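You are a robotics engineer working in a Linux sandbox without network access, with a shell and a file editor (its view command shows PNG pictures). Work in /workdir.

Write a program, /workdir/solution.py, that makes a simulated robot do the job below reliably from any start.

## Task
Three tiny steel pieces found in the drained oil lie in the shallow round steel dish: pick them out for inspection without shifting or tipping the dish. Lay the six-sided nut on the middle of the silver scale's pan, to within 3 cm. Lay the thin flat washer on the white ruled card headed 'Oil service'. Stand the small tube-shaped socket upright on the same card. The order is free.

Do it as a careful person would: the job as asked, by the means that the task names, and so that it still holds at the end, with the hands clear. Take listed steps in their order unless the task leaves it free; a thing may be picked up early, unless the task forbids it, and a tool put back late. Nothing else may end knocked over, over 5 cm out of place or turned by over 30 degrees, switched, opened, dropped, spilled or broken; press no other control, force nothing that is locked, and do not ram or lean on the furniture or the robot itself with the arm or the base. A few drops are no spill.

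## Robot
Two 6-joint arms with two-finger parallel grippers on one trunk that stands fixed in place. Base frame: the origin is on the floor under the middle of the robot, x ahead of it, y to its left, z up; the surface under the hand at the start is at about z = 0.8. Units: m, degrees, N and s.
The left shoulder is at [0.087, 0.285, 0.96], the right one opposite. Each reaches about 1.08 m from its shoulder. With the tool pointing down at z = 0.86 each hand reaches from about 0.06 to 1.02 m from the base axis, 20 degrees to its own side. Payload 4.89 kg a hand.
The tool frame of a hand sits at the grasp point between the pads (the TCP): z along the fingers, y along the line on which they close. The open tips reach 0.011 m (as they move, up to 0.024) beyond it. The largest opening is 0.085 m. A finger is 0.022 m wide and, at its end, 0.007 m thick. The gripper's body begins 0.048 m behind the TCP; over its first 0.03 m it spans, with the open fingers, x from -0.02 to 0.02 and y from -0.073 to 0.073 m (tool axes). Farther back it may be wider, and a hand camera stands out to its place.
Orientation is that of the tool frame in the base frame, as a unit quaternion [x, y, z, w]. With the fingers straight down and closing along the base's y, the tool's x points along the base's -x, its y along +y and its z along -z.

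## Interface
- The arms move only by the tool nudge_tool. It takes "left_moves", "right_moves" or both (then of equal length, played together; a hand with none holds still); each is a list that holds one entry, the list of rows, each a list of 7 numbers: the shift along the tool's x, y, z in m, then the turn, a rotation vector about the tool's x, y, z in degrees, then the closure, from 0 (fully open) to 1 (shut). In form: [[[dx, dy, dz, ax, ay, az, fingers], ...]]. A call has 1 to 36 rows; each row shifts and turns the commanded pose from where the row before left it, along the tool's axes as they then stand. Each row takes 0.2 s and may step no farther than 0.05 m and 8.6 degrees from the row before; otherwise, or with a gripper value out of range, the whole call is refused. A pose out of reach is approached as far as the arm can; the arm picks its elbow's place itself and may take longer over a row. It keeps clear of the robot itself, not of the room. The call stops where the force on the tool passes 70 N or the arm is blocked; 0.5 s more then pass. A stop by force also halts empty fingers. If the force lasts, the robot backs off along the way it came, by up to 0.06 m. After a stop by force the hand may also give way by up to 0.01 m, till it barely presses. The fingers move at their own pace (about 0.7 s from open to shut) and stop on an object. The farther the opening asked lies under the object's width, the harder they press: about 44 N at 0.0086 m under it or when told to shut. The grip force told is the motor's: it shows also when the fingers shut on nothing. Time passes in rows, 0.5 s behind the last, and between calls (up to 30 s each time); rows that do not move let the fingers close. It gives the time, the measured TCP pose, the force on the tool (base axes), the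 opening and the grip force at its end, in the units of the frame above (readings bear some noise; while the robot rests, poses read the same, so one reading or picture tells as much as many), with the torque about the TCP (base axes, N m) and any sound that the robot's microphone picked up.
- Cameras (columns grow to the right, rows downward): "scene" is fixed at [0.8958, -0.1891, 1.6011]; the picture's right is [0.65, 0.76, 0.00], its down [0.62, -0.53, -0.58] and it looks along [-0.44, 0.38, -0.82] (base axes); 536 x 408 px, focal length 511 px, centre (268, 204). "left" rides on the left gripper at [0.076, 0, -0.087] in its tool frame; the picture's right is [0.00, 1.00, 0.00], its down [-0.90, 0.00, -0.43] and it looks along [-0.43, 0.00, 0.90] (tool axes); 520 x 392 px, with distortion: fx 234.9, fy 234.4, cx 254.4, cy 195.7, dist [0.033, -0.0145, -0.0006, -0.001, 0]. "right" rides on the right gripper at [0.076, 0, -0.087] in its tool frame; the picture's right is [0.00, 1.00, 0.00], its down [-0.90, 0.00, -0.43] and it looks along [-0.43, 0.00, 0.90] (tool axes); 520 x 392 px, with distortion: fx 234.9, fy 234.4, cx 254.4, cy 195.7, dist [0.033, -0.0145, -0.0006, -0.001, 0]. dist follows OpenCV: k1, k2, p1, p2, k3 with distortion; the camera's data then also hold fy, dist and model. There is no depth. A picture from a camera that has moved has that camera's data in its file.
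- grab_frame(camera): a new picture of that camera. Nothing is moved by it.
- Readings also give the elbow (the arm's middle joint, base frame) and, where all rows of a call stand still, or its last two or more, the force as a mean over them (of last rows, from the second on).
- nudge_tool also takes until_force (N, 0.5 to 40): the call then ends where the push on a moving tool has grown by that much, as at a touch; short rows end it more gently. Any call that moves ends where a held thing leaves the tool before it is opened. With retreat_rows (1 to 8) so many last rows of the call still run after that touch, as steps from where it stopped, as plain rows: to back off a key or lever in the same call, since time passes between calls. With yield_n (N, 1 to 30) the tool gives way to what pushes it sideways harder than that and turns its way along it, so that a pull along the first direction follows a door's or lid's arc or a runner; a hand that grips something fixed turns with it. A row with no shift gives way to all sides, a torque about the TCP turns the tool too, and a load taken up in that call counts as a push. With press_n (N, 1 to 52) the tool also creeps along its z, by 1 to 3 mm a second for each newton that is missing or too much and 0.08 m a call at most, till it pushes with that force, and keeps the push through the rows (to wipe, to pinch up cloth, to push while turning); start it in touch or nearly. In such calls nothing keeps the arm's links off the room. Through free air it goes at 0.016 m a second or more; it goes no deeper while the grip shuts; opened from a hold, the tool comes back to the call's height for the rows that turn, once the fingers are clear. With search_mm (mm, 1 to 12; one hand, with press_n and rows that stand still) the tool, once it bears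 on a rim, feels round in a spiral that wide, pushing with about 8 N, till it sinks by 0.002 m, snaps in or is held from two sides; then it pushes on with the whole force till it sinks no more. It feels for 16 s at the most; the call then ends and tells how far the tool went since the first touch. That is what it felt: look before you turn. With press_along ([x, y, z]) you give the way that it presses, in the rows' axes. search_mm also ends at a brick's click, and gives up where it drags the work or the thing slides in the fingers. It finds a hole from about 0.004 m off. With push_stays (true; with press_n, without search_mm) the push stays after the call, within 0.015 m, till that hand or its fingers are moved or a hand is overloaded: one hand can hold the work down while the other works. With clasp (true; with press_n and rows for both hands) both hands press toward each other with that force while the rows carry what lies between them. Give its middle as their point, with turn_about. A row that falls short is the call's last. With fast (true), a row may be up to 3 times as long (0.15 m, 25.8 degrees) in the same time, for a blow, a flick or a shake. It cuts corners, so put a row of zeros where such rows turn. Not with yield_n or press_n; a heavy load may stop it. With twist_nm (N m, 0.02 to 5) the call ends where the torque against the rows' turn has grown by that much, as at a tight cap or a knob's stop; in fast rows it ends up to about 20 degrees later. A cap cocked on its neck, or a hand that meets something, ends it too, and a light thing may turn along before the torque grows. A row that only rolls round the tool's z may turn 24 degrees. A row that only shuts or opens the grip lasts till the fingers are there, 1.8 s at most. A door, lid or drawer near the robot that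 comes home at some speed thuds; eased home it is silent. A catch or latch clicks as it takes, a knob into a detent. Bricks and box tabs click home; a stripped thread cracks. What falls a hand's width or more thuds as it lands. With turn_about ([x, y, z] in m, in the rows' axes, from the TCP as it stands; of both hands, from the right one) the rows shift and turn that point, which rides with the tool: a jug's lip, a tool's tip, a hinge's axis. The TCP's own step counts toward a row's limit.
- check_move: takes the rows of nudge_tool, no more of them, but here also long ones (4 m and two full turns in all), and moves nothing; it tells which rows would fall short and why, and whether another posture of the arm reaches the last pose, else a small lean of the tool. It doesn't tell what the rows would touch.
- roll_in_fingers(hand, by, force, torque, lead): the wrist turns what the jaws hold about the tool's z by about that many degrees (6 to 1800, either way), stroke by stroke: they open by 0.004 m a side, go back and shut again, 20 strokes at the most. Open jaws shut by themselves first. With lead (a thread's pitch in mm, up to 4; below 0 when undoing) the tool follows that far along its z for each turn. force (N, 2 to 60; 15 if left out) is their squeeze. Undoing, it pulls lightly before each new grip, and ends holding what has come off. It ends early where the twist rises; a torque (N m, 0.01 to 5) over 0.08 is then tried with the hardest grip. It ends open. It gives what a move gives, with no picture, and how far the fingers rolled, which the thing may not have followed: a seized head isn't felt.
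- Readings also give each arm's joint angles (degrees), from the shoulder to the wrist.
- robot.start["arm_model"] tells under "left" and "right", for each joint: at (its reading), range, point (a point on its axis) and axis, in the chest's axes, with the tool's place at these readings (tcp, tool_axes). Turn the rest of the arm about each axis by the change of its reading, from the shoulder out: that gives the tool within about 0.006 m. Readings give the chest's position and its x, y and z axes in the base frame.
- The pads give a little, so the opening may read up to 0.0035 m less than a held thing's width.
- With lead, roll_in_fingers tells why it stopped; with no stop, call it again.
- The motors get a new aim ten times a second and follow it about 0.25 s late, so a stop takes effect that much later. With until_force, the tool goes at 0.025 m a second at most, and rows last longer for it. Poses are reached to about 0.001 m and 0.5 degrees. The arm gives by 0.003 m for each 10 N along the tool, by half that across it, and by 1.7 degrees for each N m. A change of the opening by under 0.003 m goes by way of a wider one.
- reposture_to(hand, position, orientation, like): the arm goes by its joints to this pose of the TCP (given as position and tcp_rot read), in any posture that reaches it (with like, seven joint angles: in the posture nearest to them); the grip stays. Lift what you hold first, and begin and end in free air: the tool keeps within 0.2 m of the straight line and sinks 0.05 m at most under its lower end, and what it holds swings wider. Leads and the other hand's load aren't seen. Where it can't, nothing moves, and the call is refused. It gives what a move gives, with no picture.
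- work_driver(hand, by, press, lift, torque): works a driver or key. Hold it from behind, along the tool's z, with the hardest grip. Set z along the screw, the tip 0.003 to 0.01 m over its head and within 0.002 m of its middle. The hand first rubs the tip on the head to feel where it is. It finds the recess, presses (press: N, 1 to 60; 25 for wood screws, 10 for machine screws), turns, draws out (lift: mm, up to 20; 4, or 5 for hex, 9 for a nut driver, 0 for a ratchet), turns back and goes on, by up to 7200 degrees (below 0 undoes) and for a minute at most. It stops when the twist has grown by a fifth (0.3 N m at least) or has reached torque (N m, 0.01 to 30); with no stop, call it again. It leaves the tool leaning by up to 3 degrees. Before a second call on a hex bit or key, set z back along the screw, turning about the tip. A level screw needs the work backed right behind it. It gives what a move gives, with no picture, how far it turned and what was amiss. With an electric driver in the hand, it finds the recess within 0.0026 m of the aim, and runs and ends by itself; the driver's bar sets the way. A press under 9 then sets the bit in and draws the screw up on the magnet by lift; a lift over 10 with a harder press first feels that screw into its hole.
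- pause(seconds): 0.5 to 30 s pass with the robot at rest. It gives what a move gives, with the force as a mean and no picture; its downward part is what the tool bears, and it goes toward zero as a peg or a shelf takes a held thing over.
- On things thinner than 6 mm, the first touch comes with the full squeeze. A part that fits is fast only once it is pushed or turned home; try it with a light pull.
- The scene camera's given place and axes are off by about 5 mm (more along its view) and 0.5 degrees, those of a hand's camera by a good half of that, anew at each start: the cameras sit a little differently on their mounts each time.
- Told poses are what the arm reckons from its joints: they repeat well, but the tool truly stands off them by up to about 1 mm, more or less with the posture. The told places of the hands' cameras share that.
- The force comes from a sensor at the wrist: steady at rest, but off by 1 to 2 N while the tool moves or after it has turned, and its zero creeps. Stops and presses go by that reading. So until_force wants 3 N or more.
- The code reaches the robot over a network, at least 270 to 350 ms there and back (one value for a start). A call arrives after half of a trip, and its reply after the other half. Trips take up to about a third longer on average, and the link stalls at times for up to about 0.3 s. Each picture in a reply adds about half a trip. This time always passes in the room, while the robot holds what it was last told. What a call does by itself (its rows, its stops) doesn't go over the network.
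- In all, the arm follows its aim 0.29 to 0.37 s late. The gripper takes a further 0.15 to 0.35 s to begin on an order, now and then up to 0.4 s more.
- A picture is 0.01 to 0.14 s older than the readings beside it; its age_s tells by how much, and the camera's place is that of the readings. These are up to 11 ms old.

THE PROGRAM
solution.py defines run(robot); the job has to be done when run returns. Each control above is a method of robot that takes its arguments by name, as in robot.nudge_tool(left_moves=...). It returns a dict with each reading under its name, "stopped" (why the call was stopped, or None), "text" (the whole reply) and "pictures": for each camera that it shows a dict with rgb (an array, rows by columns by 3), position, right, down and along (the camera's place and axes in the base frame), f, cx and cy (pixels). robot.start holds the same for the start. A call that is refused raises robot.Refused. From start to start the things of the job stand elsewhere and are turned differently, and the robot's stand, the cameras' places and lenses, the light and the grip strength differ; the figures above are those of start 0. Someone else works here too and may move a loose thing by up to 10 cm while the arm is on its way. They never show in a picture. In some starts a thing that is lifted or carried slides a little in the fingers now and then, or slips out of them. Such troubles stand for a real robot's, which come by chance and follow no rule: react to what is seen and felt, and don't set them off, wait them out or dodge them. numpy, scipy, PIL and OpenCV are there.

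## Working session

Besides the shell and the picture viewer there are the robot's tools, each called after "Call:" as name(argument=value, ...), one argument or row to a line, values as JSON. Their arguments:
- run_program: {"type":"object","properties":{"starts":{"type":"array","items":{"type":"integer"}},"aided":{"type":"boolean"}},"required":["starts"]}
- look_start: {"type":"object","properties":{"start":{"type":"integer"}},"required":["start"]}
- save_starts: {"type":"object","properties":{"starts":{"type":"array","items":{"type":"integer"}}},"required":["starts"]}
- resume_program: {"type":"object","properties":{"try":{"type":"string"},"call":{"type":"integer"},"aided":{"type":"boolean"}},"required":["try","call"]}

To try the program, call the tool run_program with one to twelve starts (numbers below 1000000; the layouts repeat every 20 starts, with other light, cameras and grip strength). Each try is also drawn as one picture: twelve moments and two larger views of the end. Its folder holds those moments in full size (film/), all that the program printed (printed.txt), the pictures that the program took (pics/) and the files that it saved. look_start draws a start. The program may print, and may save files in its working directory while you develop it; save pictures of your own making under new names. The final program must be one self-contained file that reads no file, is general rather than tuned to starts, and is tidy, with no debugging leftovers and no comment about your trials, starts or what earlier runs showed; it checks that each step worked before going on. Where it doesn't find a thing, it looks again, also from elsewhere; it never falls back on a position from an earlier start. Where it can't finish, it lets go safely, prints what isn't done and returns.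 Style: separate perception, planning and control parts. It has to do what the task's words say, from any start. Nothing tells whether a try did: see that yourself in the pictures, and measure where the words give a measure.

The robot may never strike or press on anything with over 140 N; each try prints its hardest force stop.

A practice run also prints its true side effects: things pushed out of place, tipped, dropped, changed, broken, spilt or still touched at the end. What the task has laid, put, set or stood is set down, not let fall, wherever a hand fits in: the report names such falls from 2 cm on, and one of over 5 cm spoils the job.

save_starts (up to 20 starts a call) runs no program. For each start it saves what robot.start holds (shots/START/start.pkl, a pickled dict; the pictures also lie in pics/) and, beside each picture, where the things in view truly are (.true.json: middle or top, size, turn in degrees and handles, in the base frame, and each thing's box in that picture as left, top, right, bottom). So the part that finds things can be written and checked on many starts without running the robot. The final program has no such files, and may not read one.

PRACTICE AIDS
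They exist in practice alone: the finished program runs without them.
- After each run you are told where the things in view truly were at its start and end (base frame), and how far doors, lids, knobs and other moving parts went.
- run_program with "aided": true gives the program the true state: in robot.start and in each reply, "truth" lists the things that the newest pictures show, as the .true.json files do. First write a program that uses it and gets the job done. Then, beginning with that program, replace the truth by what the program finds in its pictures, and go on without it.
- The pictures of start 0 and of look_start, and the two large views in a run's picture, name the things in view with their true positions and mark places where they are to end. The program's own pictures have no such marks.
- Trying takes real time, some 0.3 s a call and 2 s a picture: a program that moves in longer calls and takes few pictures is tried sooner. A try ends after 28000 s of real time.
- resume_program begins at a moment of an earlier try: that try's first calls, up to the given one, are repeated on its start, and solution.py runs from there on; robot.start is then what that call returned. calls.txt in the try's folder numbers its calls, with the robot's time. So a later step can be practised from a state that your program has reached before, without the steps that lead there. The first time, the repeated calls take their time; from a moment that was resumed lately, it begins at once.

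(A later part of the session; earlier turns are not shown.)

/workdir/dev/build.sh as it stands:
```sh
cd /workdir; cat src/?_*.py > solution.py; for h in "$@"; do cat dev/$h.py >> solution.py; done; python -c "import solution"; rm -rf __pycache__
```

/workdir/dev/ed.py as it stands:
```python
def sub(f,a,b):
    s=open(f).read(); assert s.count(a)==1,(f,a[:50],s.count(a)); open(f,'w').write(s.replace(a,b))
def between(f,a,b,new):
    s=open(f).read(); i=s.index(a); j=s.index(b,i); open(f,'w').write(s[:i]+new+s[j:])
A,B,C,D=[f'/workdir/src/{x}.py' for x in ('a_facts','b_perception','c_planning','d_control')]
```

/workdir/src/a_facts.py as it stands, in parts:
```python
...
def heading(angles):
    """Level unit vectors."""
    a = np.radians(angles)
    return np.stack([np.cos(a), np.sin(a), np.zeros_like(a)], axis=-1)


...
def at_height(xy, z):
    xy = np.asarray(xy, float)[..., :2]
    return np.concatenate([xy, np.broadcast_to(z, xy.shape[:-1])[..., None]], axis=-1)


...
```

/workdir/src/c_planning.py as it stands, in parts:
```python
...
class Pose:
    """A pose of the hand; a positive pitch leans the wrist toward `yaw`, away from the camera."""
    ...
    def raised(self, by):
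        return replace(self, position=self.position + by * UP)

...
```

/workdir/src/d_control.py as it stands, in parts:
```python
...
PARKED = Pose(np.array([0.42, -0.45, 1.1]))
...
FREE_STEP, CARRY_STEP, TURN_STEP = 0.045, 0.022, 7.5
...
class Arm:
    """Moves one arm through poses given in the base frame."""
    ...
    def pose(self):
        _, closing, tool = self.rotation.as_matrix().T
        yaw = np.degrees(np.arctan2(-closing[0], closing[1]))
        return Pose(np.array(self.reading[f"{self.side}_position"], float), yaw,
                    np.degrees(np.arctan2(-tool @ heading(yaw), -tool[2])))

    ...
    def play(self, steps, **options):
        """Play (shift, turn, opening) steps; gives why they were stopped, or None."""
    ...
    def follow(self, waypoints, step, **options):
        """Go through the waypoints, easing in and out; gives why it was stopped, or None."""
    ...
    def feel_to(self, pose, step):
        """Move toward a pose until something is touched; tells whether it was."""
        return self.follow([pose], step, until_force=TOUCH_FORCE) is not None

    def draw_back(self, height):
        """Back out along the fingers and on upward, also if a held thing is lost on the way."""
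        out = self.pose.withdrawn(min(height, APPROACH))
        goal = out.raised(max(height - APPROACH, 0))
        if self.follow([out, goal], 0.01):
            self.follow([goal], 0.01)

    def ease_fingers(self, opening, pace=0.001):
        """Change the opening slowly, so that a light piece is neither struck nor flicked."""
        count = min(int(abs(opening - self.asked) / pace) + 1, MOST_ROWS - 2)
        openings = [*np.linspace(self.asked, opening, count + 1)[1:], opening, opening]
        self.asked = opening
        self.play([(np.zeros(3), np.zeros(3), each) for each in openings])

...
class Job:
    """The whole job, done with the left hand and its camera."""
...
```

```bash
cd /workdir && grep -n -E ' (22[0-9]|23[0-4]|25[5-9]|26[0-6])\.[0-9]' runs/012_start24/calls.txt | cut -c1-400 | head -20; head -3 runs/012_start24/calls.txt | cut -c1-300; echo; grep -h -B1 -E 'mv 19 .*(0\.02[23][0-9]|0\.01[789][0-9]) ' runs/01[2]_*/log.txt runs/006_*/log.txt | grep -A1 'force on the tool' | grep -v '^--' | cut -c1-150 | head -70
```

```text
96:96 220.4 s nudge_tool
97:97 220.8 s grab_frame
98:98 224.0 s nudge_tool
99:99 230.3 s nudge_tool
100:100 234.3 s nudge_tool
111:111 255.3 s nudge_tool
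112:112 255.6 s grab_frame
113:113 258.8 s nudge_tool
114:114 265.9 s nudge_tool
1 3.3 s nudge_tool
2 3.8 s grab_frame
3 7.9 s nudge_tool

 151.3       mv 15 [0.5325, 0.0744, 0.8371] [0.2, -0.2, 0.6] 0.0356 0.1 stopped in row 12 (left hand): the force on the tool changed
 155.0       mv 19 [0.5321, 0.0744, 0.8383] [-0.4, -0.4, 2.7] 0.0236 20.7 
 155.0       mv 15 [0.5493, 0.1045, 0.8368] [0.6, -0.1, 0.6] 0.0355 0.1 stopped in row 12 (left hand): the force on the tool changed
 158.6       mv 19 [0.5489, 0.1044, 0.8376] [-0.3, 0.3, 1.9] 0.0237 12.0 
 159.1       mv 15 [0.5509, 0.066, 0.8375] [-0.3, -0.4, 0.5] 0.0355 0.5 stopped in row 12 (left hand): the force on the tool changed
 163.2       mv 19 [0.5508, 0.0661, 0.8384] [-0.8, -0.2, 2.1] 0.0236 19.7 
 153.7       mv 15 [0.5698, 0.1248, 0.8369] [-0.7, 0.0, 0.4] 0.0356 0.2 stopped in row 11 (left hand): the force on the tool changed
 157.3       mv 19 [0.5699, 0.1249, 0.8376] [-0.6, 0.1, 2.5] 0.0235 17.5 
 267.1       mv 15 [0.6446, 0.1255, 0.837] [-0.1, 0.7, 0.6] 0.0355 0.2 stopped in row 12 (left hand): the force on the tool changed
 270.7       mv 19 [0.6456, 0.1261, 0.838] [-0.5, 0.4, -0.3] 0.0236 6.6 stopped in row 14 (left hand): the held thing left the tool;
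 160.8       mv 15 [0.55, 0.0422, 0.8376] [0.6, 0.7, 0.3] 0.0352 0.1 stopped in row 11 (left hand): the force on the tool changed
 164.5       mv 19 [0.55, 0.0419, 0.8386] [0.1, 0.4, 2.6] 0.0237 17.9 
 232.8       mv 15 [0.5899, 0.0756, 0.8365] [0.1, 0.0, 0.7] 0.0356 0.0 stopped in row 12 (left hand): the force on the tool changed
 236.6       mv 19 [0.59, 0.0758, 0.8374] [-0.3, 0.6, 3.0] 0.0235 16.4 
 163.8       mv 15 [0.486, 0.0748, 0.8368] [-0.6, 0.0, 0.0] 0.0348 0.0 stopped in row 12 (left hand): the force on the tool changed
 167.6       mv 19 [0.4861, 0.0746, 0.8378] [0.0, 0.2, 2.2] 0.0235 23.2 
 153.0       mv 15 [0.5788, 0.0737, 0.8378] [0.1, -0.9, 0.6] 0.0355 0.1 stopped in row 10 (left hand): the force on the tool changed
 156.5       mv 19 [0.5784, 0.0741, 0.8391] [0.5, -1.0, 3.9] 0.0237 18.0 
 186.4       mv 15 [0.5767, 0.077, 0.8378] [0.1, 1.0, 0.4] 0.0352 0.1 stopped in row 11 (left hand): the force on the tool changed
 190.1       mv 19 [0.5764, 0.0769, 0.8387] [-0.7, 1.1, 1.2] 0.0237 18.6 
 220.4       mv 14 [0.5733, 0.0884, 0.8378] [1.4, -0.8, 0.3] 0.0349 0.5 stopped in row 11 (left hand): the force on the tool changed
 224.0       mv 19 [0.5729, 0.0885, 0.8416] [1.5, -0.7, 0.3] 0.0173 0.3 stopped in row 18 (left hand): the held thing left the tool;
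 155.5       mv 15 [0.4508, 0.075, 0.8373] [-0.1, -0.1, 1.1] 0.0353 0.1 stopped in row 12 (left hand): the force on the tool changed
 159.1       mv 19 [0.4509, 0.0751, 0.8383] [0.0, 0.2, 2.8] 0.0235 15.3 
 150.4       mv 15 [0.5152, 0.125, 0.8367] [0.2, 0.0, 0.4] 0.0349 0.1 stopped in row 12 (left hand): the force on the tool changed
 154.2       mv 19 [0.5149, 0.1251, 0.8376] [-0.3, 0.3, 2.5] 0.0237 22.5 
 157.1       mv 15 [0.5489, -0.0335, 0.837] [0.5, -0.6, 1.3] 0.0356 0.4 stopped in row 12 (left hand): the force on the tool changed
 160.9       mv 19 [0.5484, -0.0327, 0.838] [0.2, 0.7, 2.9] 0.0236 15.7 
 176.2       mv 15 [0.6345, 0.0741, 0.837] [-0.5, -0.9, 0.9] 0.0357 0.1 stopped in row 12 (left hand): the force on the tool changed
 179.9       mv 19 [0.6346, 0.0742, 0.8381] [-0.3, 0.0, 2.0] 0.0237 12.5 
 191.3       mv 15 [0.5524, 0.1247, 0.8366] [-0.5, 0.4, 0.4] 0.0347 0.0 stopped in row 13 (left hand): the force on the tool changed
 195.3       mv 19 [0.5522, 0.1247, 0.8378] [-0.4, 0.2, 3.0] 0.0238 14.0 
 263.4       mv 15 [0.572, 0.007, 0.8372] [0.0, 0.6, 0.6] 0.0348 0.4 stopped in row 11 (left hand): the force on the tool changed
 267.0       mv 19 [0.572, 0.0068, 0.8379] [-0.2, 0.4, 2.5] 0.0236 11.1 
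 173.5       mv 15 [0.5489, -0.0072, 0.8366] [0.2, 0.6, 0.1] 0.0348 0.0 stopped in row 12 (left hand): the force on the tool changed
 177.4       mv 19 [0.5489, -0.0074, 0.8373] [-0.2, 0.5, 2.5] 0.0235 10.7 
```

```bash
cd /workdir && grep -n -B9 'deliver !! the washer slipped' runs/012_start24/log.txt | head -12 | cut -c1-220; echo; grep -n -B5 -A3 'deliver !!' runs/012_start21/log.txt runs/012_start16/log.txt | cut -c22-230 | head -60
```

```text
68- 147.7       mv 3 [0.5781, 0.0729, 0.8723] [0.5, 0.3, -0.3] 0.0355 0.1 
69- 149.2 glimpse <washer [0.578  0.0747 0.8152] y0 s0.46 err[ 0.  -0.3  0.3] tilt0>
70- 149.2       mv 11 [0.5779, 0.0747, 0.8475] [0.0, 0.1, -0.5] 0.0355 0.0 
71- 153.0 glimpse <washer [0.5783 0.0749 0.8152] y0 s0.53 err[ 0.3 -0.1  0.3] tilt0>
72- 153.0       mv 15 [0.5788, 0.0737, 0.8378] [0.1, -0.9, 0.6] 0.0355 0.1 stopped in row 10 (left hand): the force on the tool changed
73- 156.5       mv 19 [0.5784, 0.0741, 0.8391] [0.5, -1.0, 3.9] 0.0237 18.0 
74- 162.3 pick -> None
75- 162.3 plan_release -> C(P([0.5254 0.3345 0.8271],-20,0),span0.0240,play0.011,turn0.0,off0.000,r0.285)
76- 162.3       mv 18 [0.5799, 0.0749, 0.8631] [0.0, -0.7, 0.5] 0.0179 0.1 stopped in row 4 (left hand): the held thing left the tool;  [-0.0039  0.0031 -0.0481] 0
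77: 163.9 deliver !! the washer slipped out of the fingers
--
86- 181.1       mv 3 [0.576, 0.078, 0.8729] [0.3, -0.2, -0.4] 0.0352 0.1 

txt-25-  51.2       mv 3 [0.5397, 0.0649, 0.8412] [-0.2, 0.0, 0.3] 0.0281 0.1 
txt-26-  52.7       mv 24 [0.5397, 0.0649, 0.8412] [-0.1, -0.6, 0.3] 0.0149 33.9 
txt-27-  58.6 pick -> None
txt-28-  58.6 plan_release -> C(P([0.4666 0.3724 0.8292],0,0),span0.0166,play0.011,turn0.0,off0.001,r0.338)
txt-29-  58.6       mv 20 [0.5158, 0.1654, 0.8892] [0.4, -0.6, 0.2] 0.0065 0.1 stopped in row 10 (left hand): the held thing left the tool; [ 0.0572 -0.0674 -0.0682] 90
txt:30:  61.5 deliver !! the socket slipped out of the fingers
txt-31-  61.5       mv 9 [0.6015, 0.0711, 0.8781] [1.2, -2.1, -1.2] 0.0853 0.0 
txt-32-  64.2       mv 10 [0.5924, 0.0427, 0.878] [0.4, -0.5, 0.2] 0.0853 0.0 
txt-33-  67.5       mv 10 [0.5807, 0.0148, 0.8779] [-1.4, 1.6, 1.3] 0.0853 0.2 

txt-45-  90.3       mv 24 [0.5724, 0.0924, 0.8394] [-0.3, 0.7, -0.8] 0.0281 33.0 
txt-46-  96.4 pick -> None
txt-47-  96.4 plan_grasp -> C(P([0.4672 0.3846 0.8279],-90,-32),span0.0166,play0.011,turn90.0,off0.012,r0.338)
txt-48-  96.4 plan_release -> C(P([0.4616 0.3724 0.8274],0,0),span0.0280,play0.011,turn0.0,off0.006,r0.338)
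txt-49-  96.4       mv 20 [0.4808, 0.3247, 0.8687] [-1.5, 3.5, 0.7] 0.0175 0.1 stopped in row 18 (left hand): the held thing left the tool; [ 0.0502 -0.0697 -0.0617] 90
txt:50: 100.9 deliver !! the socket slipped out of the fingers
txt-51- 100.9       mv 3 [0.4818, 0.3245, 0.8783] [-1.2, 2.4, 0.3] 0.0175 0.1 
txt-52- 102.4       mv 6 [0.5153, 0.2603, 1.0295] [-1.9, 3.3, 0.7] 0.0853 0.0 
txt-53- 104.5       mv 7 [0.5656, 0.2325, 0.8774] [-3.2, 4.0, 1.9] 0.0853 0.1 

txt-25-  50.4       mv 3 [0.5958, 0.1151, 0.8421] [0.0, 0.2, -0.9] 0.0279 0.0 
txt-26-  51.9       mv 24 [0.5958, 0.115, 0.8418] [-0.1, 0.7, -0.3] 0.0148 43.7 
txt-27-  58.2 pick -> None
txt-28-  58.2 plan_release -> C(P([0.5745 0.3901 0.8298],0,0),span0.0166,play0.011,turn0.0,off0.001,r0.295)
txt-29-  58.2       mv 18 [0.5894, 0.1804, 0.9022] [0.3, 0.2, -0.3] 0.0065 0.1 stopped in row 8 (left hand): the held thing left the tool;  [ 0.0026 -0.0474 -0.0812] 90
txt:30:  60.6 deliver !! the socket slipped out of the fingers
txt-31-  60.6       mv 10 [0.6352, 0.0624, 0.8777] [0.4, -1.2, 1.1] 0.0851 0.1 
txt-32-  63.5       mv 10 [0.647, 0.0927, 0.8774] [-0.3, 0.4, -1.1] 0.0851 0.1 
txt-33-  66.8       mv 10 [0.6568, 0.1209, 0.8779] [-0.4, 2.4, -2.8] 0.0851 0.1 

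txt-94- 189.5       mv 3 [0.6257, 0.0753, 0.8387] [0.1, -0.2, -0.3] 0.0276 0.0 
txt-95- 191.0       mv 21 [0.6257, 0.0753, 0.8387] [0.2, -0.4, -0.3] 0.016 43.8 
txt-96- 196.5 pick -> None
txt-97- 196.5 plan_release -> C(P([0.8839 0.2506 0.8427],0,0),span0.0166,play0.011,turn0.0,off0.001,r0.299)
txt-98- 196.5       mv 19 [0.7264, 0.1441, 0.879] [-0.4, -0.7, -0.3] 0.0091 0.1 stopped in row 10 (left hand): the held thing left the tool; [-0.0744 -0.0561 -0.061 ] 0
txt:99: 199.2 deliver !! the nut slipped out of the fingers
txt-100- 199.2       mv 5 [0.6564, 0.1215, 0.8769] [0.0, 0.0, -1.1] 0.0851 0.1 
txt-101- 201.1       mv 10 [0.6465, 0.0919, 0.8778] [0.5, -1.7, 1.3] 0.0851 0.1 
txt-102- 204.5       mv 10 [0.6356, 0.0634, 0.8779] [1.0, -3.6, 3.4] 0.0851 0.1 

txt-135- 267.1       mv 15 [0.6446, 0.1255, 0.837] [-0.1, 0.7, 0.6] 0.0355 0.2 stopped in row 12 (left hand): the force on the tool changed
txt-136- 270.7       mv 19 [0.6456, 0.1261, 0.838] [-0.5, 0.4, -0.3] 0.0236 6.6 stopped in row 14 (left hand): the held thing left the tool;
txt-137- 275.8 pick -> None
txt-138- 275.8 plan_release -> C(P([0.543  0.3591 0.826 ],0,0),span0.0240,play0.011,turn0.0,off0.001,r0.273)
txt-139- 275.8       mv 17 [0.5577, 0.3253, 0.8639] [0.5, -0.6, 1.6] 0.0173 0.0 stopped in row 15 (left hand): the held thing left the tool; [ 0.0043 -0.0053 -0.0609] 9
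txt:140: 279.6 deliver !! the washer slipped out of the fingers
txt-141- 279.6       mv 4 [0.5581, 0.3247, 0.8772] [0.0, -1.1, 1.1] 0.0192 0.0 
txt-142- 281.3       mv 6 [0.5947, 0.2615, 1.0301] [0.1, -1.5, 1.6] 0.0851 0.0 
txt-143- 283.4       mv 7 [0.475, 0.1715, 0.8777] [-0.2, 0.0, 0.8] 0.0851 0.0 
```

```bash
cd /workdir && cat > dev/exp2.py <<'EOF'

# dev only: washer grip experiment
def run(robot):
    job=Job(robot); arm=job.arm; T={}
    def tr():
        t=arm.reading.get('truth') or []
        for x in (t['things'] if isinstance(t,dict) else t): T[x['name']]=x
        return np.array(T['washer']['centre'])
    home=tr(); Arm(robot,'right').follow([PARKED],FREE_STEP)
    F=open('log.txt','w')
    def st(): r=arm.reading; return f"z{r['left_position'][2]:.4f} F{r['left_force'][2]:5.1f} w{r['left_width']:.4f} g{r['left_finger_force']:5.1f} {'STOP'+r['stopped'][14:17] if r['stopped'] else '      '}"
    trials=[(o,p,s) for o in (0.0,0.007) for p,s in ((0,.005),(8,.005),(0,.0035),(8,.0086),(-1,.005))]
    for o,p,s in trials:
        w=tr(); arm.asked=0.035
        g=Pose(at_height(w-o*heading(50),0.8371),50)
        arm.follow([g.raised(0.04)],FREE_STEP); arm.follow([g.raised(0.005)],0.01)
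        arm.feel_to(g.raised(-0.006),0.0013); a=st()
        n=int((0.011+s)/0.001)+1; op=[*np.linspace(0.035,0.024-s,n+1)[1:]]+[0.024-s]*2
        if p>0:
            arm.play([(np.zeros(3),np.zeros(3),e) for e in [0.035]*4+op],press_n=p)
        elif p<0:
            arm.play([(np.array([0,0,0.0015]),np.zeros(3),0.035)]+[(np.zeros(3),np.zeros(3),e) for e in op])
        else: arm.play([(np.zeros(3),np.zeros(3),e) for e in op])
        arm.asked=0.024-s; b=st()
        here=arm.pose
        arm.follow([here.raised(0.012)],0.01); c=st(); rel=np.round((tr()-arm.pose.position)*1e3,1); tilt=T['washer']['tilt']
        if arm.opening>0.0215:
            back=Pose(at_height(home-(tr()-arm.pose.position),0.8383),50)
            arm.follow([back.raised(0.005)],0.005); arm.feel_to(back.raised(-0.005),0.0013)
        arm.ease_fingers(0.035,0.002); arm.draw_back(0.03)
        print(o,p,s,'|',a,'|',b,'|',c,rel,tilt,T['steel parts dish']['centre'],file=F,flush=True)
    arm.draw_back(0.1)
EOF
sh dev/build.sh exp2
```

```text
(no output)
```

Call:
run_program(
  starts=[24,22,14,25],
  aided=true,
)

```text
start 24: the program ran to its end; ended at 250 s after 88 calls; force stops 0; side effects: none; picture: runs/013_start24/film.png
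truly, at the start (base frame, m): nut middle [0.558, 0.025, 0.818], turned -90.0 degrees; kitchen scale pan top [0.816, 0.2, 0.818], turned -90.0 degrees; washer middle [0.578, 0.075, 0.815], turned -90.0 degrees; index card middle [0.513, 0.354, 0.801], turned 122.0 degrees; wrench socket middle [0.528, 0.065, 0.828], turned -90.0 degrees; steel parts dish middle [0.558, 0.05, 0.821], turned -90.0 degrees; short tape strip middle [0.687, -0.26, 0.868], turned -93.0 degrees; long tape strip middle [0.738, -0.252, 0.868], turned -93.0 degrees; taped engine oil bottle middle [0.745, -0.233, 0.835], turned -93.0 degrees; kitchen scale tare button middle [0.712, 0.145, 0.819], slid to -0.0 (shut 0.0, open 0.002); oil type note middle [0.661, -0.334, 0.8], its own corners [[0.639, -0.286, 0.8], [0.638, -0.382, 0.802], [0.683, -0.383, 0.8], [0.684, -0.287, 0.8]], 100% lying open; measuring jug middle [0.798, 0.42, 0.872], turned 110.0 degrees; oil bottle cap middle [0.857, -0.224, 0.835], turned -93.0 degrees; long funnel middle [0.734, -0.358, 0.824], turned 118.0 degrees
truly, at the end (base frame, m): nut middle [0.558, 0.025, 0.818], turned -90.0 degrees; kitchen scale pan top [0.816, 0.2, 0.818], turned -90.0 degrees; washer middle [0.578, 0.075, 0.815], turned -85.0 degrees; index card middle [0.513, 0.354, 0.801], turned 122.0 degrees; wrench socket middle [0.528, 0.065, 0.828], turned -90.0 degrees; steel parts dish middle [0.558, 0.05, 0.821], turned -90.0 degrees; kitchen scale tare button middle [0.712, 0.145, 0.819], slid to -0.0 (shut 0.0, open 0.002); kitchen scale middle [0.798, 0.2, 0.809], turned -90.0 degrees; taped engine oil bottle middle [0.745, -0.233, 0.835], turned -93.0 degrees; long tape strip middle [0.738, -0.252, 0.868], turned -93.0 degrees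; kinked tape strip middle [0.762, -0.262, 0.867], turned -93.0 degrees; oil type note middle [0.661, -0.334, 0.8], its own corners [[0.639, -0.286, 0.8], [0.638, -0.382, 0.802], [0.683, -0.383, 0.8], [0.684, -0.287, 0.8]], 100% lying open; measuring jug middle [0.798, 0.42, 0.872], turned 110.0 degrees; oil bottle cap middle [0.857, -0.224, 0.835], turned -93.0 degrees
truly, parts that move: kitchen scale tare button slides from 0 (shut) to 2 (open) mm: -0 at the start, -0 to -0 on the way, -0 at the end

start 22: the program ran to its end; ended at 258 s after 86 calls; force stops 0; side effects: none; picture: runs/013_start22/film.png
truly, at the start (base frame, m): nut middle [0.467, 0.025, 0.818], turned -90.0 degrees; kitchen scale pan top [0.725, 0.2, 0.818], turned -90.0 degrees; washer middle [0.487, 0.075, 0.815], turned -90.0 degrees; index card middle [0.45, 0.256, 0.801], turned -15.0 degrees; wrench socket middle [0.437, 0.065, 0.828], turned -90.0 degrees; steel parts dish middle [0.467, 0.05, 0.821], turned -90.0 degrees; short tape strip middle [0.737, -0.26, 0.868], turned -93.0 degrees; long tape strip middle [0.788, -0.252, 0.868], turned -93.0 degrees; taped engine oil bottle middle [0.795, -0.233, 0.835], turned -93.0 degrees; kinked tape strip middle [0.812, -0.262, 0.867], turned -93.0 degrees; measuring jug middle [0.707, 0.42, 0.872], turned 110.0 degrees; oil type note middle [0.711, -0.334, 0.8], its own corners [[0.689, -0.286, 0.8], [0.688, -0.382, 0.802], [0.733, -0.383, 0.8], [0.734, -0.287, 0.8]], 100% lying open; kitchen scale tare button middle [0.621, 0.145, 0.819], slid to -0.0 (shut 0.0, open 0.002); long funnel middle [0.784, -0.358, 0.824], turned 118.0 degrees; kitchen scale middle [0.707, 0.2, 0.809], turned -90.0 degrees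; oil bottle cap middle [0.907, -0.224, 0.835], turned -93.0 degrees
truly, at the end (base frame, m): nut middle [0.467, 0.025, 0.818], turned -90.0 degrees; kitchen scale pan top [0.725, 0.2, 0.818], turned -90.0 degrees; washer middle [0.487, 0.074, 0.815], turned -85.0 degrees; index card middle [0.45, 0.256, 0.801], turned -15.0 degrees; wrench socket middle [0.437, 0.065, 0.828], turned -90.0 degrees; steel parts dish middle [0.467, 0.05, 0.821], turned -90.0 degrees; kitchen scale tare button middle [0.621, 0.145, 0.819], slid to -0.0 (shut 0.0, open 0.002); kitchen scale middle [0.707, 0.2, 0.809], turned -90.0 degrees; measuring jug middle [0.707, 0.42, 0.872], turned 110.0 degrees; short tape strip middle [0.737, -0.26, 0.868], turned -93.0 degrees; oil type note middle [0.711, -0.334, 0.8], its own corners [[0.689, -0.286, 0.8], [0.688, -0.382, 0.802], [0.733, -0.383, 0.8], [0.734, -0.287, 0.8]], 100% lying open; taped engine oil bottle middle [0.795, -0.233, 0.835], turned -93.0 degrees
truly, parts that move: kitchen scale tare button slides from 0 (shut) to 2 (open) mm: -0 at the start, -0 to -0 on the way, -0 at the end

start 14: the program ran to its end; ended at 262 s after 90 calls; force stops 0; side effects: none; picture: runs/013_start14/film.png
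truly, at the start (base frame, m): nut middle [0.53, 0.017, 0.818], turned -90.0 degrees; kitchen scale pan top [0.788, 0.192, 0.818], turned -90.0 degrees; washer middle [0.55, 0.067, 0.815], turned -90.0 degrees; index card middle [0.568, 0.276, 0.801], turned 75.0 degrees; wrench socket middle [0.5, 0.057, 0.828], turned -90.0 degrees; steel parts dish middle [0.53, 0.042, 0.821], turned -90.0 degrees; measuring jug middle [0.77, 0.413, 0.872], turned 110.0 degrees; short tape strip middle [0.737, -0.21, 0.868], turned -93.0 degrees; long tape strip middle [0.788, -0.202, 0.868], turned -93.0 degrees; taped engine oil bottle middle [0.795, -0.183, 0.835], turned -93.0 degrees; kinked tape strip middle [0.812, -0.212, 0.867], turned -93.0 degrees; kitchen scale tare button middle [0.684, 0.137, 0.819], slid to -0.0 (shut 0.0, open 0.002); kitchen scale middle [0.77, 0.192, 0.809], turned -90.0 degrees; oil type note middle [0.711, -0.284, 0.8], its own corners [[0.689, -0.236, 0.8], [0.688, -0.332, 0.802], [0.733, -0.333, 0.8], [0.734, -0.237, 0.8]], 100% lying open; long funnel middle [0.784, -0.308, 0.824], turned 118.0 degrees; oil bottle cap middle [0.907, -0.174, 0.835], turned -93.0 degrees
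truly, at the end (base frame, m): nut middle [0.53, 0.017, 0.818], turned -90.0 degrees; kitchen scale pan top [0.788, 0.192, 0.818], turned -90.0 degrees; washer middle [0.55, 0.067, 0.815], turned -86.0 degrees; index card middle [0.568, 0.276, 0.801], turned 75.0 degrees; wrench socket middle [0.5, 0.057, 0.828], turned -90.0 degrees; steel parts dish middle [0.53, 0.042, 0.821], turned -90.0 degrees; kitchen scale tare button middle [0.684, 0.137, 0.819], slid to -0.0 (shut 0.0, open 0.002); kitchen scale middle [0.77, 0.192, 0.809], turned -90.0 degrees; short tape strip middle [0.737, -0.21, 0.868], turned -93.0 degrees; taped engine oil bottle middle [0.795, -0.183, 0.835], turned -93.0 degrees; long tape strip middle [0.788, -0.202, 0.868], turned -93.0 degrees; kinked tape strip middle [0.812, -0.212, 0.867], turned -93.0 degrees; oil type note middle [0.711, -0.284, 0.8], its own corners [[0.689, -0.236, 0.8], [0.688, -0.332, 0.802], [0.733, -0.333, 0.8], [0.734, -0.237, 0.8]], 100% lying open; measuring jug middle [0.77, 0.413, 0.872], turned 110.0 degrees
truly, parts that move: kitchen scale tare button slides from 0 (shut) to 2 (open) mm: -0 at the start, -0 to -0 on the way, -0 at the end

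start 25: the program ran to its end; ended at 275 s after 92 calls; force stops 0; side effects: none; picture: runs/013_start25/film.png
truly, at the start (base frame, m): nut middle [0.431, 0.025, 0.818], turned -90.0 degrees; kitchen scale pan top [0.689, 0.2, 0.818], turned -90.0 degrees; washer middle [0.451, 0.075, 0.815], turned -90.0 degrees; index card middle [0.447, 0.216, 0.801], turned -13.0 degrees; wrench socket middle [0.401, 0.065, 0.828], turned -90.0 degrees; steel parts dish middle [0.431, 0.05, 0.821], turned -90.0 degrees; short tape strip middle [0.737, -0.26, 0.868], turned -93.0 degrees; measuring jug middle [0.671, 0.42, 0.872], turned 110.0 degrees; long tape strip middle [0.788, -0.252, 0.868], turned -93.0 degrees; taped engine oil bottle middle [0.795, -0.233, 0.835], turned -93.0 degrees; kinked tape strip middle [0.812, -0.262, 0.867], turned -93.0 degrees; oil type note middle [0.711, -0.334, 0.8], its own corners [[0.689, -0.286, 0.8], [0.688, -0.382, 0.802], [0.733, -0.383, 0.8], [0.734, -0.287, 0.8]], 100% lying open; kitchen scale tare button middle [0.585, 0.145, 0.819], slid to -0.0 (shut 0.0, open 0.002); kitchen scale middle [0.671, 0.2, 0.809], turned -90.0 degrees; long funnel middle [0.784, -0.358, 0.824], turned 118.0 degrees; oil bottle cap middle [0.907, -0.224, 0.835], turned -93.0 degrees
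truly, at the end (base frame, m): nut middle [0.431, 0.025, 0.818], turned -90.0 degrees; kitchen scale pan top [0.689, 0.2, 0.818], turned -90.0 degrees; washer middle [0.451, 0.075, 0.815], turned -85.0 degrees; index card middle [0.447, 0.216, 0.801], turned -13.0 degrees; wrench socket middle [0.401, 0.065, 0.828], turned -90.0 degrees; steel parts dish middle [0.431, 0.05, 0.821], turned -90.0 degrees; kitchen scale tare button middle [0.585, 0.145, 0.819], slid to -0.0 (shut 0.0, open 0.002); kitchen scale middle [0.671, 0.2, 0.809], turned -90.0 degrees; measuring jug middle [0.671, 0.42, 0.872], turned 110.0 degrees; oil type note middle [0.711, -0.334, 0.8], its own corners [[0.689, -0.286, 0.8], [0.688, -0.382, 0.802], [0.733, -0.383, 0.8], [0.734, -0.287, 0.8]], 100% lying open; short tape strip middle [0.737, -0.26, 0.868], turned -93.0 degrees
truly, parts that move: kitchen scale tare button slides from 0 (shut) to 2 (open) mm: -0 at the start, -0 to -0 on the way, -0 at the end
```

```bash
cd /workdir && tail -n 20 runs/013_*/log.txt
```

```text
==> runs/013_start14/log.txt <==
0.0 0 0.005 | z0.8374 F  0.6 w0.0355 g  0.0 STOP 7  | z0.8383 F  3.4 w0.0236 g 19.8        | z0.8493 F  0.1 w0.0236 g 20.3        [ -0.7  -0.2 -23.3] 0 [0.53, 0.042, 0.821]
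0.0 8 0.005 | z0.8374 F  0.0 w0.0348 g  0.4 STOP 8  | z0.8383 F  7.6 w0.0236 g 24.0        | z0.8468 F -1.2 w0.0236 g 23.6        [  0.    0.8 -22.8] 0 [0.53, 0.042, 0.821]
0.0 0 0.0035 | z0.8374 F  0.2 w0.0355 g  0.1 STOP 7  | z0.8385 F  3.2 w0.0236 g 11.8        | z0.8495 F -1.3 w0.0236 g 12.4        [  0.1   0.5 -23.5] 0 [0.53, 0.042, 0.821]
0.0 8 0.0086 | z0.8376 F  0.8 w0.0348 g  0.1 STOP 7  | z0.8390 F  8.7 w0.0236 g 40.0        | z0.8413 F  0.2 w0.0151 g  0.1 STOP 3  [  4.8  -3.9 -26.3] 0 [0.53, 0.042, 0.821]
0.0 -1 0.005 | z0.8376 F  0.6 w0.0352 g  0.1 STOP 7  | z0.8385 F  5.8 w0.0232 g 19.9        | z0.8480 F  0.3 w0.0232 g 19.8        [  0.1   0.7 -23. ] 0 [0.53, 0.042, 0.821]
0.007 0 0.005 | z0.8375 F  0.9 w0.0355 g  0.2 STOP 7  | z0.8385 F  2.3 w0.0232 g 19.6        | z0.8492 F -0.3 w0.0232 g 19.8        [  4.4   5.6 -23.2] 0 [0.53, 0.042, 0.821]
0.007 8 0.005 | z0.8376 F  1.0 w0.0355 g  0.1 STOP 7  | z0.8385 F  7.0 w0.0232 g 19.8        | z0.8475 F -0.6 w0.0232 g 19.4        [  4.6   5.4 -23.5] 0 [0.53, 0.042, 0.821]
0.007 0 0.0035 | z0.8375 F  1.0 w0.0352 g  0.0 STOP 7  | z0.8383 F  3.1 w0.0232 g 11.4        | z0.8496 F  0.0 w0.0232 g 12.3        [  4.2   5.6 -23.6] 0 [0.53, 0.042, 0.821]
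0.007 8 0.0086 | z0.8376 F  0.0 w0.0348 g  0.1 STOP 7  | z0.8383 F  7.5 w0.0232 g 40.5        | z0.8477 F -0.4 w0.0232 g 41.1        [  4.3   5.8 -23.7] 0 [0.53, 0.042, 0.821]
0.007 -1 0.005 | z0.8375 F  1.6 w0.0355 g  0.2 STOP 7  | z0.8385 F  6.3 w0.0232 g 19.4        | z0.8480 F  0.1 w0.0232 g 19.3        [  3.7   5.5 -23. ] 0 [0.53, 0.042, 0.821]

==> runs/013_start22/log.txt <==
0.0 0 0.005 | z0.8369 F  0.6 w0.0348 g  0.4 STOP 8  | z0.8401 F -0.5 w0.0324 g  0.0 STOP 19 | z0.8525 F -1.0 w0.0192 g  0.1        [  3.6  -1.9 -37.5] 0 [0.467, 0.05, 0.821]
0.0 8 0.005 | z0.8372 F  0.0 w0.0353 g  0.2 STOP 8  | z0.8377 F  7.2 w0.0235 g 24.3        | z0.8462 F -0.4 w0.0235 g 23.6        [ -0.7  -0.6 -22.2] 0 [0.467, 0.05, 0.821]
0.0 0 0.0035 | z0.8370 F -0.4 w0.0353 g  0.1 STOP 7  | z0.8378 F  2.4 w0.0235 g 15.5        | z0.8490 F -0.5 w0.0235 g 15.3        [  0.6   0.6 -23. ] 0 [0.467, 0.05, 0.821]
0.0 8 0.0086 | z0.8368 F  0.7 w0.0348 g  0.1 STOP 8  | z0.8379 F  8.1 w0.0233 g 40.7        | z0.8453 F -0.5 w0.0156 g  0.1 STOP 4  [ -5.9   5.1 -30.3] 0 [0.467, 0.05, 0.821]
0.0 -1 0.005 | z0.8371 F  0.6 w0.0355 g  0.0 STOP 8  | z0.8378 F  7.8 w0.0233 g 24.4        | z0.8473 F -1.3 w0.0233 g 24.5        [  0.4   0.4 -22.3] 0 [0.467, 0.05, 0.821]
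0.007 0 0.005 | z0.8368 F  1.1 w0.0353 g  0.0 STOP 8  | z0.8379 F  2.2 w0.0233 g 24.2        | z0.8480 F  0.3 w0.0233 g 24.0        [  3.9   5.5 -22. ] 0 [0.467, 0.05, 0.821]
0.007 8 0.005 | z0.8368 F  0.7 w0.0353 g  0.0 STOP 7  | z0.8377 F  7.7 w0.0233 g 24.6        | z0.8466 F -0.9 w0.0187 g  0.2 STOP 4  [  3.6   5.7 -31.6] 0 [0.467, 0.05, 0.821]
0.007 0 0.0035 | z0.8371 F  0.6 w0.0348 g  0.2 STOP 7  | z0.8377 F  2.3 w0.0233 g 14.9        | z0.8489 F -0.6 w0.0233 g 14.6        [  4.3   6.  -22.9] 0 [0.467, 0.05, 0.821]
0.007 8 0.0086 | z0.8367 F  0.9 w0.0348 g  0.2 STOP 7  | z0.8380 F  8.1 w0.0233 g 38.9        | z0.8476 F -0.7 w0.0233 g 38.9        [  5.5   5.7 -22.6] 0 [0.467, 0.05, 0.821]
0.007 -1 0.005 | z0.8368 F  0.6 w0.0353 g  0.1 STOP 7  | z0.8378 F  5.3 w0.0233 g 24.4        | z0.8472 F  0.1 w0.0233 g 24.4        [  4.5   5.3 -22.2] 1 [0.467, 0.05, 0.821]

==> runs/013_start24/log.txt <==
0.0 0 0.005 | z0.8381 F  0.0 w0.0349 g  0.1 STOP 7  | z0.8387 F  2.5 w0.0237 g 15.0        | z0.8502 F -1.0 w0.0237 g 15.2        [  0.1   0.  -23.2] 0 [0.558, 0.05, 0.821]
0.0 8 0.005 | z0.8380 F -0.2 w0.0349 g  0.1 STOP 6  | z0.8389 F  8.1 w0.0237 g 14.8        | z0.8473 F -0.4 w0.0237 g 15.5        [ -0.3   0.  -23.3] 0 [0.558, 0.05, 0.821]
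0.0 0 0.0035 | z0.8380 F  0.2 w0.0349 g  0.0 STOP 7  | z0.8390 F  2.7 w0.0237 g 10.4        | z0.8501 F -0.1 w0.0237 g 10.9        [ -0.3   0.8 -24.1] 0 [0.558, 0.05, 0.821]
0.0 8 0.0086 | z0.8382 F -0.1 w0.0349 g  0.1 STOP 6  | z0.8415 F 13.1 w0.0147 g  0.8        | z0.8417 F  1.6 w0.0144 g  0.1 STOP 1  [ -4.1   2.6 -26.7] 0 [0.558, 0.05, 0.821]
0.0 -1 0.005 | z0.8376 F  0.4 w0.0355 g  0.0 STOP 7  | z0.8389 F  7.6 w0.0230 g 15.3        | z0.8481 F  0.0 w0.0230 g 15.2        [ -0.1   0.3 -23.1] 1 [0.558, 0.05, 0.821]
0.007 0 0.005 | z0.8380 F  0.4 w0.0349 g  0.1 STOP 6  | z0.8386 F  2.5 w0.0230 g 14.6        | z0.8504 F -0.3 w0.0230 g 15.5        [  3.8   5.1 -23.4] 0 [0.558, 0.05, 0.821]
0.007 8 0.005 | z0.8379 F  0.0 w0.0352 g  0.2 STOP 7  | z0.8388 F  7.2 w0.0230 g 15.0        | z0.8471 F -0.5 w0.0230 g 15.4        [  3.9   5.2 -24.1] 1 [0.558, 0.05, 0.821]
0.007 0 0.0035 | z0.8380 F  0.4 w0.0349 g  0.0 STOP 6  | z0.8387 F  2.9 w0.0230 g 11.0        | z0.8496 F -0.8 w0.0230 g 11.5        [  4.    5.4 -23.6] 0 [0.558, 0.05, 0.821]
0.007 8 0.0086 | z0.8378 F  1.0 w0.0352 g  0.0 STOP 7  | z0.8388 F  1.6 w0.0237 g  0.2 STOP 15 | z0.8505 F -0.7 w0.0157 g  0.1        [  4.4   5.1 -35.5] 0 [0.558, 0.05, 0.821]
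0.007 -1 0.005 | z0.8380 F  0.7 w0.0352 g  0.1 STOP 7  | z0.8387 F  4.3 w0.0230 g 15.0        | z0.8484 F -0.9 w0.0230 g 14.9        [  4.2   5.8 -23.4] 0 [0.558, 0.05, 0.821]

==> runs/013_start25/log.txt <==
0.0 0 0.005 | z0.8374 F  1.0 w0.0353 g  0.1 STOP 7  | z0.8380 F  2.8 w0.0235 g 14.4        | z0.8492 F -0.1 w0.0235 g 14.4        [ -0.3   0.1 -23.2] 0 [0.431, 0.05, 0.821]
0.0 8 0.005 | z0.8373 F  1.0 w0.0347 g  0.1 STOP 7  | z0.8381 F  9.1 w0.0235 g 15.0        | z0.8475 F  0.3 w0.0235 g 14.9        [ -0.1   0.  -23.5] 0 [0.431, 0.05, 0.821]
0.0 0 0.0035 | z0.8373 F  1.1 w0.0356 g  0.3 STOP 7  | z0.8381 F  3.5 w0.0235 g 11.2        | z0.8492 F  0.0 w0.0235 g 10.3        [ -0.4  -0.1 -23.2] 0 [0.431, 0.05, 0.821]
0.0 8 0.0086 | z0.8372 F -0.1 w0.0353 g  0.2 STOP 8  | z0.8379 F  9.3 w0.0232 g 30.4        | z0.8468 F -0.8 w0.0232 g 30.1        [  0.2   0.3 -22.8] 0 [0.431, 0.05, 0.821]
0.0 -1 0.005 | z0.8371 F  0.2 w0.0353 g  0.0 STOP 6  | z0.8382 F  5.3 w0.0232 g 14.6        | z0.8478 F -1.6 w0.0232 g 14.5        [ -0.8  -0.3 -22.8] 0 [0.431, 0.05, 0.821]
0.007 0 0.005 | z0.8372 F  0.6 w0.0356 g  0.4 STOP 7  | z0.8382 F  2.6 w0.0232 g 15.2        | z0.8496 F -1.1 w0.0232 g 14.4        [  4.5   5.9 -22.6] 0 [0.431, 0.05, 0.821]
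0.007 8 0.005 | z0.8375 F  0.6 w0.0347 g  0.4 STOP 8  | z0.8383 F  8.8 w0.0232 g 14.8        | z0.8479 F -1.1 w0.0232 g 14.4        [  4.    5.7 -22.9] 0 [0.431, 0.05, 0.821]
0.007 0 0.0035 | z0.8373 F  0.4 w0.0353 g  0.1 STOP 8  | z0.8381 F  2.4 w0.0232 g  7.1        | z0.8488 F -0.4 w0.0232 g  7.7        [  4.7   6.2 -22.8] 0 [0.431, 0.05, 0.821]
0.007 8 0.0086 | z0.8371 F  1.0 w0.0353 g  0.1 STOP 7  | z0.8379 F  8.1 w0.0232 g 30.0        | z0.8470 F -0.7 w0.0232 g 30.8        [  4.4   5.4 -23. ] 0 [0.431, 0.05, 0.821]
0.007 -1 0.005 | z0.8372 F  0.8 w0.0347 g  0.2 STOP 7  | z0.8379 F  5.7 w0.0232 g 14.8        | z0.8478 F -0.9 w0.0232 g 14.5        [  4.6   5.1 -22.8] 0 [0.431, 0.05, 0.821]
```

```bash
cd /workdir && python - <<'EOF'
import sys; sys.path.insert(0,'dev')
from ed import sub
f='dev/exp2.py'
sub(f,"trials=[(o,p,s) for o in (0.0,0.007) for p,s in ((0,.005),(8,.005),(0,.0035),(8,.0086),(-1,.005))]","trials=[(o,0,s) for o in (0.0,0.003,0.006,0.008,-0.002,0.001) for s in (.0022,.003)]")
sub(f,"arm.follow([here.raised(0.012)],0.01); c=st()","up=here.raised(0.06); arm.follow([up,replace(up,position=up.position+[0,-.04,0],yaw=10),replace(up,position=up.position+[-.03,0,0],yaw=50),up,here.raised(0.012)],CARRY_STEP); c=st()")
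EOF
sh dev/build.sh exp2
```

```text
(no output)
```

Call:
run_program(
  starts=[24,22,27,25],
  aided=true,
)

```text
start 24: the program ran to its end; ended at 326 s after 110 calls; force stops 0; side effects: none; picture: runs/014_start24/film.png
truly, at the start (base frame, m): nut middle [0.558, 0.025, 0.818], turned -90.0 degrees; kitchen scale pan top [0.816, 0.2, 0.818], turned -90.0 degrees; washer middle [0.578, 0.075, 0.815], turned -90.0 degrees; index card middle [0.513, 0.354, 0.801], turned 122.0 degrees; wrench socket middle [0.528, 0.065, 0.828], turned -90.0 degrees; steel parts dish middle [0.558, 0.05, 0.821], turned -90.0 degrees; short tape strip middle [0.687, -0.26, 0.868], turned -93.0 degrees; long tape strip middle [0.738, -0.252, 0.868], turned -93.0 degrees; taped engine oil bottle middle [0.745, -0.233, 0.835], turned -93.0 degrees; kitchen scale tare button middle [0.712, 0.145, 0.819], slid to -0.0 (shut 0.0, open 0.002); oil type note middle [0.661, -0.334, 0.8], its own corners [[0.639, -0.286, 0.8], [0.638, -0.382, 0.802], [0.683, -0.383, 0.8], [0.684, -0.287, 0.8]], 100% lying open; measuring jug middle [0.798, 0.42, 0.872], turned 110.0 degrees; oil bottle cap middle [0.857, -0.224, 0.835], turned -93.0 degrees; long funnel middle [0.734, -0.358, 0.824], turned 118.0 degrees
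truly, at the end (base frame, m): nut middle [0.558, 0.025, 0.818], turned -90.0 degrees; kitchen scale pan top [0.816, 0.2, 0.818], turned -90.0 degrees; washer middle [0.578, 0.075, 0.815], turned -85.0 degrees; index card middle [0.513, 0.354, 0.801], turned 122.0 degrees; wrench socket middle [0.528, 0.065, 0.828], turned -90.0 degrees; steel parts dish middle [0.558, 0.05, 0.821], turned -90.0 degrees; kitchen scale tare button middle [0.712, 0.145, 0.819], slid to -0.0 (shut 0.0, open 0.002); kitchen scale middle [0.798, 0.2, 0.809], turned -90.0 degrees; taped engine oil bottle middle [0.745, -0.233, 0.835], turned -93.0 degrees; long tape strip middle [0.738, -0.252, 0.868], turned -93.0 degrees; kinked tape strip middle [0.762, -0.262, 0.867], turned -93.0 degrees; oil type note middle [0.661, -0.334, 0.8], its own corners [[0.639, -0.286, 0.8], [0.638, -0.382, 0.802], [0.683, -0.383, 0.8], [0.684, -0.287, 0.8]], 100% lying open; measuring jug middle [0.798, 0.42, 0.872], turned 110.0 degrees; oil bottle cap middle [0.857, -0.224, 0.835], turned -93.0 degrees
truly, parts that move: kitchen scale tare button slides from 0 (shut) to 2 (open) mm: -0 at the start, -0 to -0 on the way, -0 at the end

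start 22: the program ran to its end; ended at 387 s after 106 calls; force stops 0; side effects: none; picture: runs/014_start22/film.png
truly, at the start (base frame, m): nut middle [0.467, 0.025, 0.818], turned -90.0 degrees; kitchen scale pan top [0.725, 0.2, 0.818], turned -90.0 degrees; washer middle [0.487, 0.075, 0.815], turned -90.0 degrees; index card middle [0.45, 0.256, 0.801], turned -15.0 degrees; wrench socket middle [0.437, 0.065, 0.828], turned -90.0 degrees; steel parts dish middle [0.467, 0.05, 0.821], turned -90.0 degrees; short tape strip middle [0.737, -0.26, 0.868], turned -93.0 degrees; long tape strip middle [0.788, -0.252, 0.868], turned -93.0 degrees; taped engine oil bottle middle [0.795, -0.233, 0.835], turned -93.0 degrees; kinked tape strip middle [0.812, -0.262, 0.867], turned -93.0 degrees; measuring jug middle [0.707, 0.42, 0.872], turned 110.0 degrees; oil type note middle [0.711, -0.334, 0.8], its own corners [[0.689, -0.286, 0.8], [0.688, -0.382, 0.802], [0.733, -0.383, 0.8], [0.734, -0.287, 0.8]], 100% lying open; kitchen scale tare button middle [0.621, 0.145, 0.819], slid to -0.0 (shut 0.0, open 0.002); long funnel middle [0.784, -0.358, 0.824], turned 118.0 degrees; kitchen scale middle [0.707, 0.2, 0.809], turned -90.0 degrees; oil bottle cap middle [0.907, -0.224, 0.835], turned -93.0 degrees
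truly, at the end (base frame, m): nut middle [0.467, 0.025, 0.818], turned -90.0 degrees; kitchen scale pan top [0.725, 0.2, 0.818], turned -90.0 degrees; washer middle [0.488, 0.075, 0.815], turned -154.0 degrees; index card middle [0.45, 0.256, 0.801], turned -15.0 degrees; wrench socket middle [0.447, 0.051, 0.828], turned -127.0 degrees; steel parts dish middle [0.467, 0.05, 0.821], turned -90.0 degrees; kitchen scale tare button middle [0.621, 0.145, 0.819], slid to -0.0 (shut 0.0, open 0.002); kitchen scale middle [0.707, 0.2, 0.809], turned -90.0 degrees; measuring jug middle [0.707, 0.42, 0.872], turned 110.0 degrees; short tape strip middle [0.737, -0.26, 0.868], turned -93.0 degrees; oil type note middle [0.711, -0.334, 0.8], its own corners [[0.689, -0.286, 0.8], [0.688, -0.382, 0.802], [0.733, -0.383, 0.8], [0.734, -0.287, 0.8]], 100% lying open; taped engine oil bottle middle [0.795, -0.233, 0.835], turned -93.0 degrees
truly, parts that move: kitchen scale tare button slides from 0 (shut) to 2 (open) mm: -0 at the start, -0 to -0 on the way, -0 at the end

start 27: the program ran to its end; ended at 330 s after 110 calls; force stops 0; side effects: none; picture: runs/014_start27/film.png
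truly, at the start (base frame, m): nut middle [0.495, 0.075, 0.818], turned -90.0 degrees; kitchen scale pan top [0.753, 0.25, 0.818], turned -90.0 degrees; washer middle [0.515, 0.125, 0.815], turned -90.0 degrees; index card middle [0.459, 0.343, 0.801], turned 169.0 degrees; wrench socket middle [0.465, 0.115, 0.828], turned -90.0 degrees; steel parts dish middle [0.495, 0.1, 0.821], turned -90.0 degrees; short tape strip middle [0.737, -0.21, 0.868], turned -93.0 degrees; measuring jug middle [0.735, 0.47, 0.872], turned 110.0 degrees; kitchen scale tare button middle [0.649, 0.195, 0.819], slid to -0.0 (shut 0.0, open 0.002); taped engine oil bottle middle [0.795, -0.183, 0.835], turned -93.0 degrees; long tape strip middle [0.788, -0.202, 0.868], turned -93.0 degrees; kinked tape strip middle [0.812, -0.212, 0.867], turned -93.0 degrees; oil type note middle [0.711, -0.284, 0.8], its own corners [[0.689, -0.236, 0.8], [0.688, -0.332, 0.802], [0.733, -0.333, 0.8], [0.734, -0.237, 0.8]], 100% lying open; kitchen scale middle [0.735, 0.25, 0.809], turned -90.0 degrees; long funnel middle [0.784, -0.308, 0.824], turned 118.0 degrees; oil bottle cap middle [0.907, -0.174, 0.835], turned -93.0 degrees
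truly, at the end (base frame, m): nut middle [0.495, 0.075, 0.818], turned -90.0 degrees; kitchen scale pan top [0.753, 0.25, 0.818], turned -90.0 degrees; washer middle [0.515, 0.125, 0.815], turned -85.0 degrees; index card middle [0.459, 0.343, 0.801], turned 169.0 degrees; wrench socket middle [0.462, 0.084, 0.828], turned -89.0 degrees; steel parts dish middle [0.495, 0.1, 0.821], turned -90.0 degrees; kitchen scale tare button middle [0.649, 0.195, 0.819], slid to -0.0 (shut 0.0, open 0.002); kitchen scale middle [0.735, 0.25, 0.809], turned -90.0 degrees; short tape strip middle [0.737, -0.21, 0.868], turned -93.0 degrees; measuring jug middle [0.735, 0.47, 0.872], turned 110.0 degrees; taped engine oil bottle middle [0.795, -0.183, 0.835], turned -93.0 degrees; oil type note middle [0.711, -0.284, 0.8], its own corners [[0.689, -0.236, 0.8], [0.688, -0.332, 0.802], [0.733, -0.333, 0.8], [0.734, -0.237, 0.8]], 100% lying open
truly, parts that move: kitchen scale tare button slides from 0 (shut) to 2 (open) mm: -0 at the start, -0 to -0 on the way, -0 at the end

start 25: the program ran to its end; ended at 328 s after 106 calls; force stops 0; side effects: none; picture: runs/014_start25/film.png
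truly, at the start (base frame, m): nut middle [0.431, 0.025, 0.818], turned -90.0 degrees; kitchen scale pan top [0.689, 0.2, 0.818], turned -90.0 degrees; washer middle [0.451, 0.075, 0.815], turned -90.0 degrees; index card middle [0.447, 0.216, 0.801], turned -13.0 degrees; wrench socket middle [0.401, 0.065, 0.828], turned -90.0 degrees; steel parts dish middle [0.431, 0.05, 0.821], turned -90.0 degrees; short tape strip middle [0.737, -0.26, 0.868], turned -93.0 degrees; measuring jug middle [0.671, 0.42, 0.872], turned 110.0 degrees; long tape strip middle [0.788, -0.252, 0.868], turned -93.0 degrees; taped engine oil bottle middle [0.795, -0.233, 0.835], turned -93.0 degrees; kinked tape strip middle [0.812, -0.262, 0.867], turned -93.0 degrees; oil type note middle [0.711, -0.334, 0.8], its own corners [[0.689, -0.286, 0.8], [0.688, -0.382, 0.802], [0.733, -0.383, 0.8], [0.734, -0.287, 0.8]], 100% lying open; kitchen scale tare button middle [0.585, 0.145, 0.819], slid to -0.0 (shut 0.0, open 0.002); kitchen scale middle [0.671, 0.2, 0.809], turned -90.0 degrees; long funnel middle [0.784, -0.358, 0.824], turned 118.0 degrees; oil bottle cap middle [0.907, -0.224, 0.835], turned -93.0 degrees
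truly, at the end (base frame, m): nut middle [0.431, 0.025, 0.818], turned -90.0 degrees; kitchen scale pan top [0.689, 0.2, 0.818], turned -90.0 degrees; washer middle [0.45, 0.075, 0.815], turned -85.0 degrees; index card middle [0.447, 0.216, 0.801], turned -13.0 degrees; wrench socket middle [0.401, 0.065, 0.828], turned -90.0 degrees; steel parts dish middle [0.431, 0.05, 0.821], turned -90.0 degrees; kitchen scale tare button middle [0.585, 0.145, 0.819], slid to -0.0 (shut 0.0, open 0.002); kitchen scale middle [0.671, 0.2, 0.809], turned -90.0 degrees; measuring jug middle [0.671, 0.42, 0.872], turned 110.0 degrees; oil type note middle [0.711, -0.334, 0.8], its own corners [[0.689, -0.286, 0.8], [0.688, -0.382, 0.802], [0.733, -0.383, 0.8], [0.734, -0.287, 0.8]], 100% lying open; short tape strip middle [0.737, -0.26, 0.868], turned -93.0 degrees
truly, parts that move: kitchen scale tare button slides from 0 (shut) to 2 (open) mm: -0 at the start, -0 to -0 on the way, -0 at the end
```

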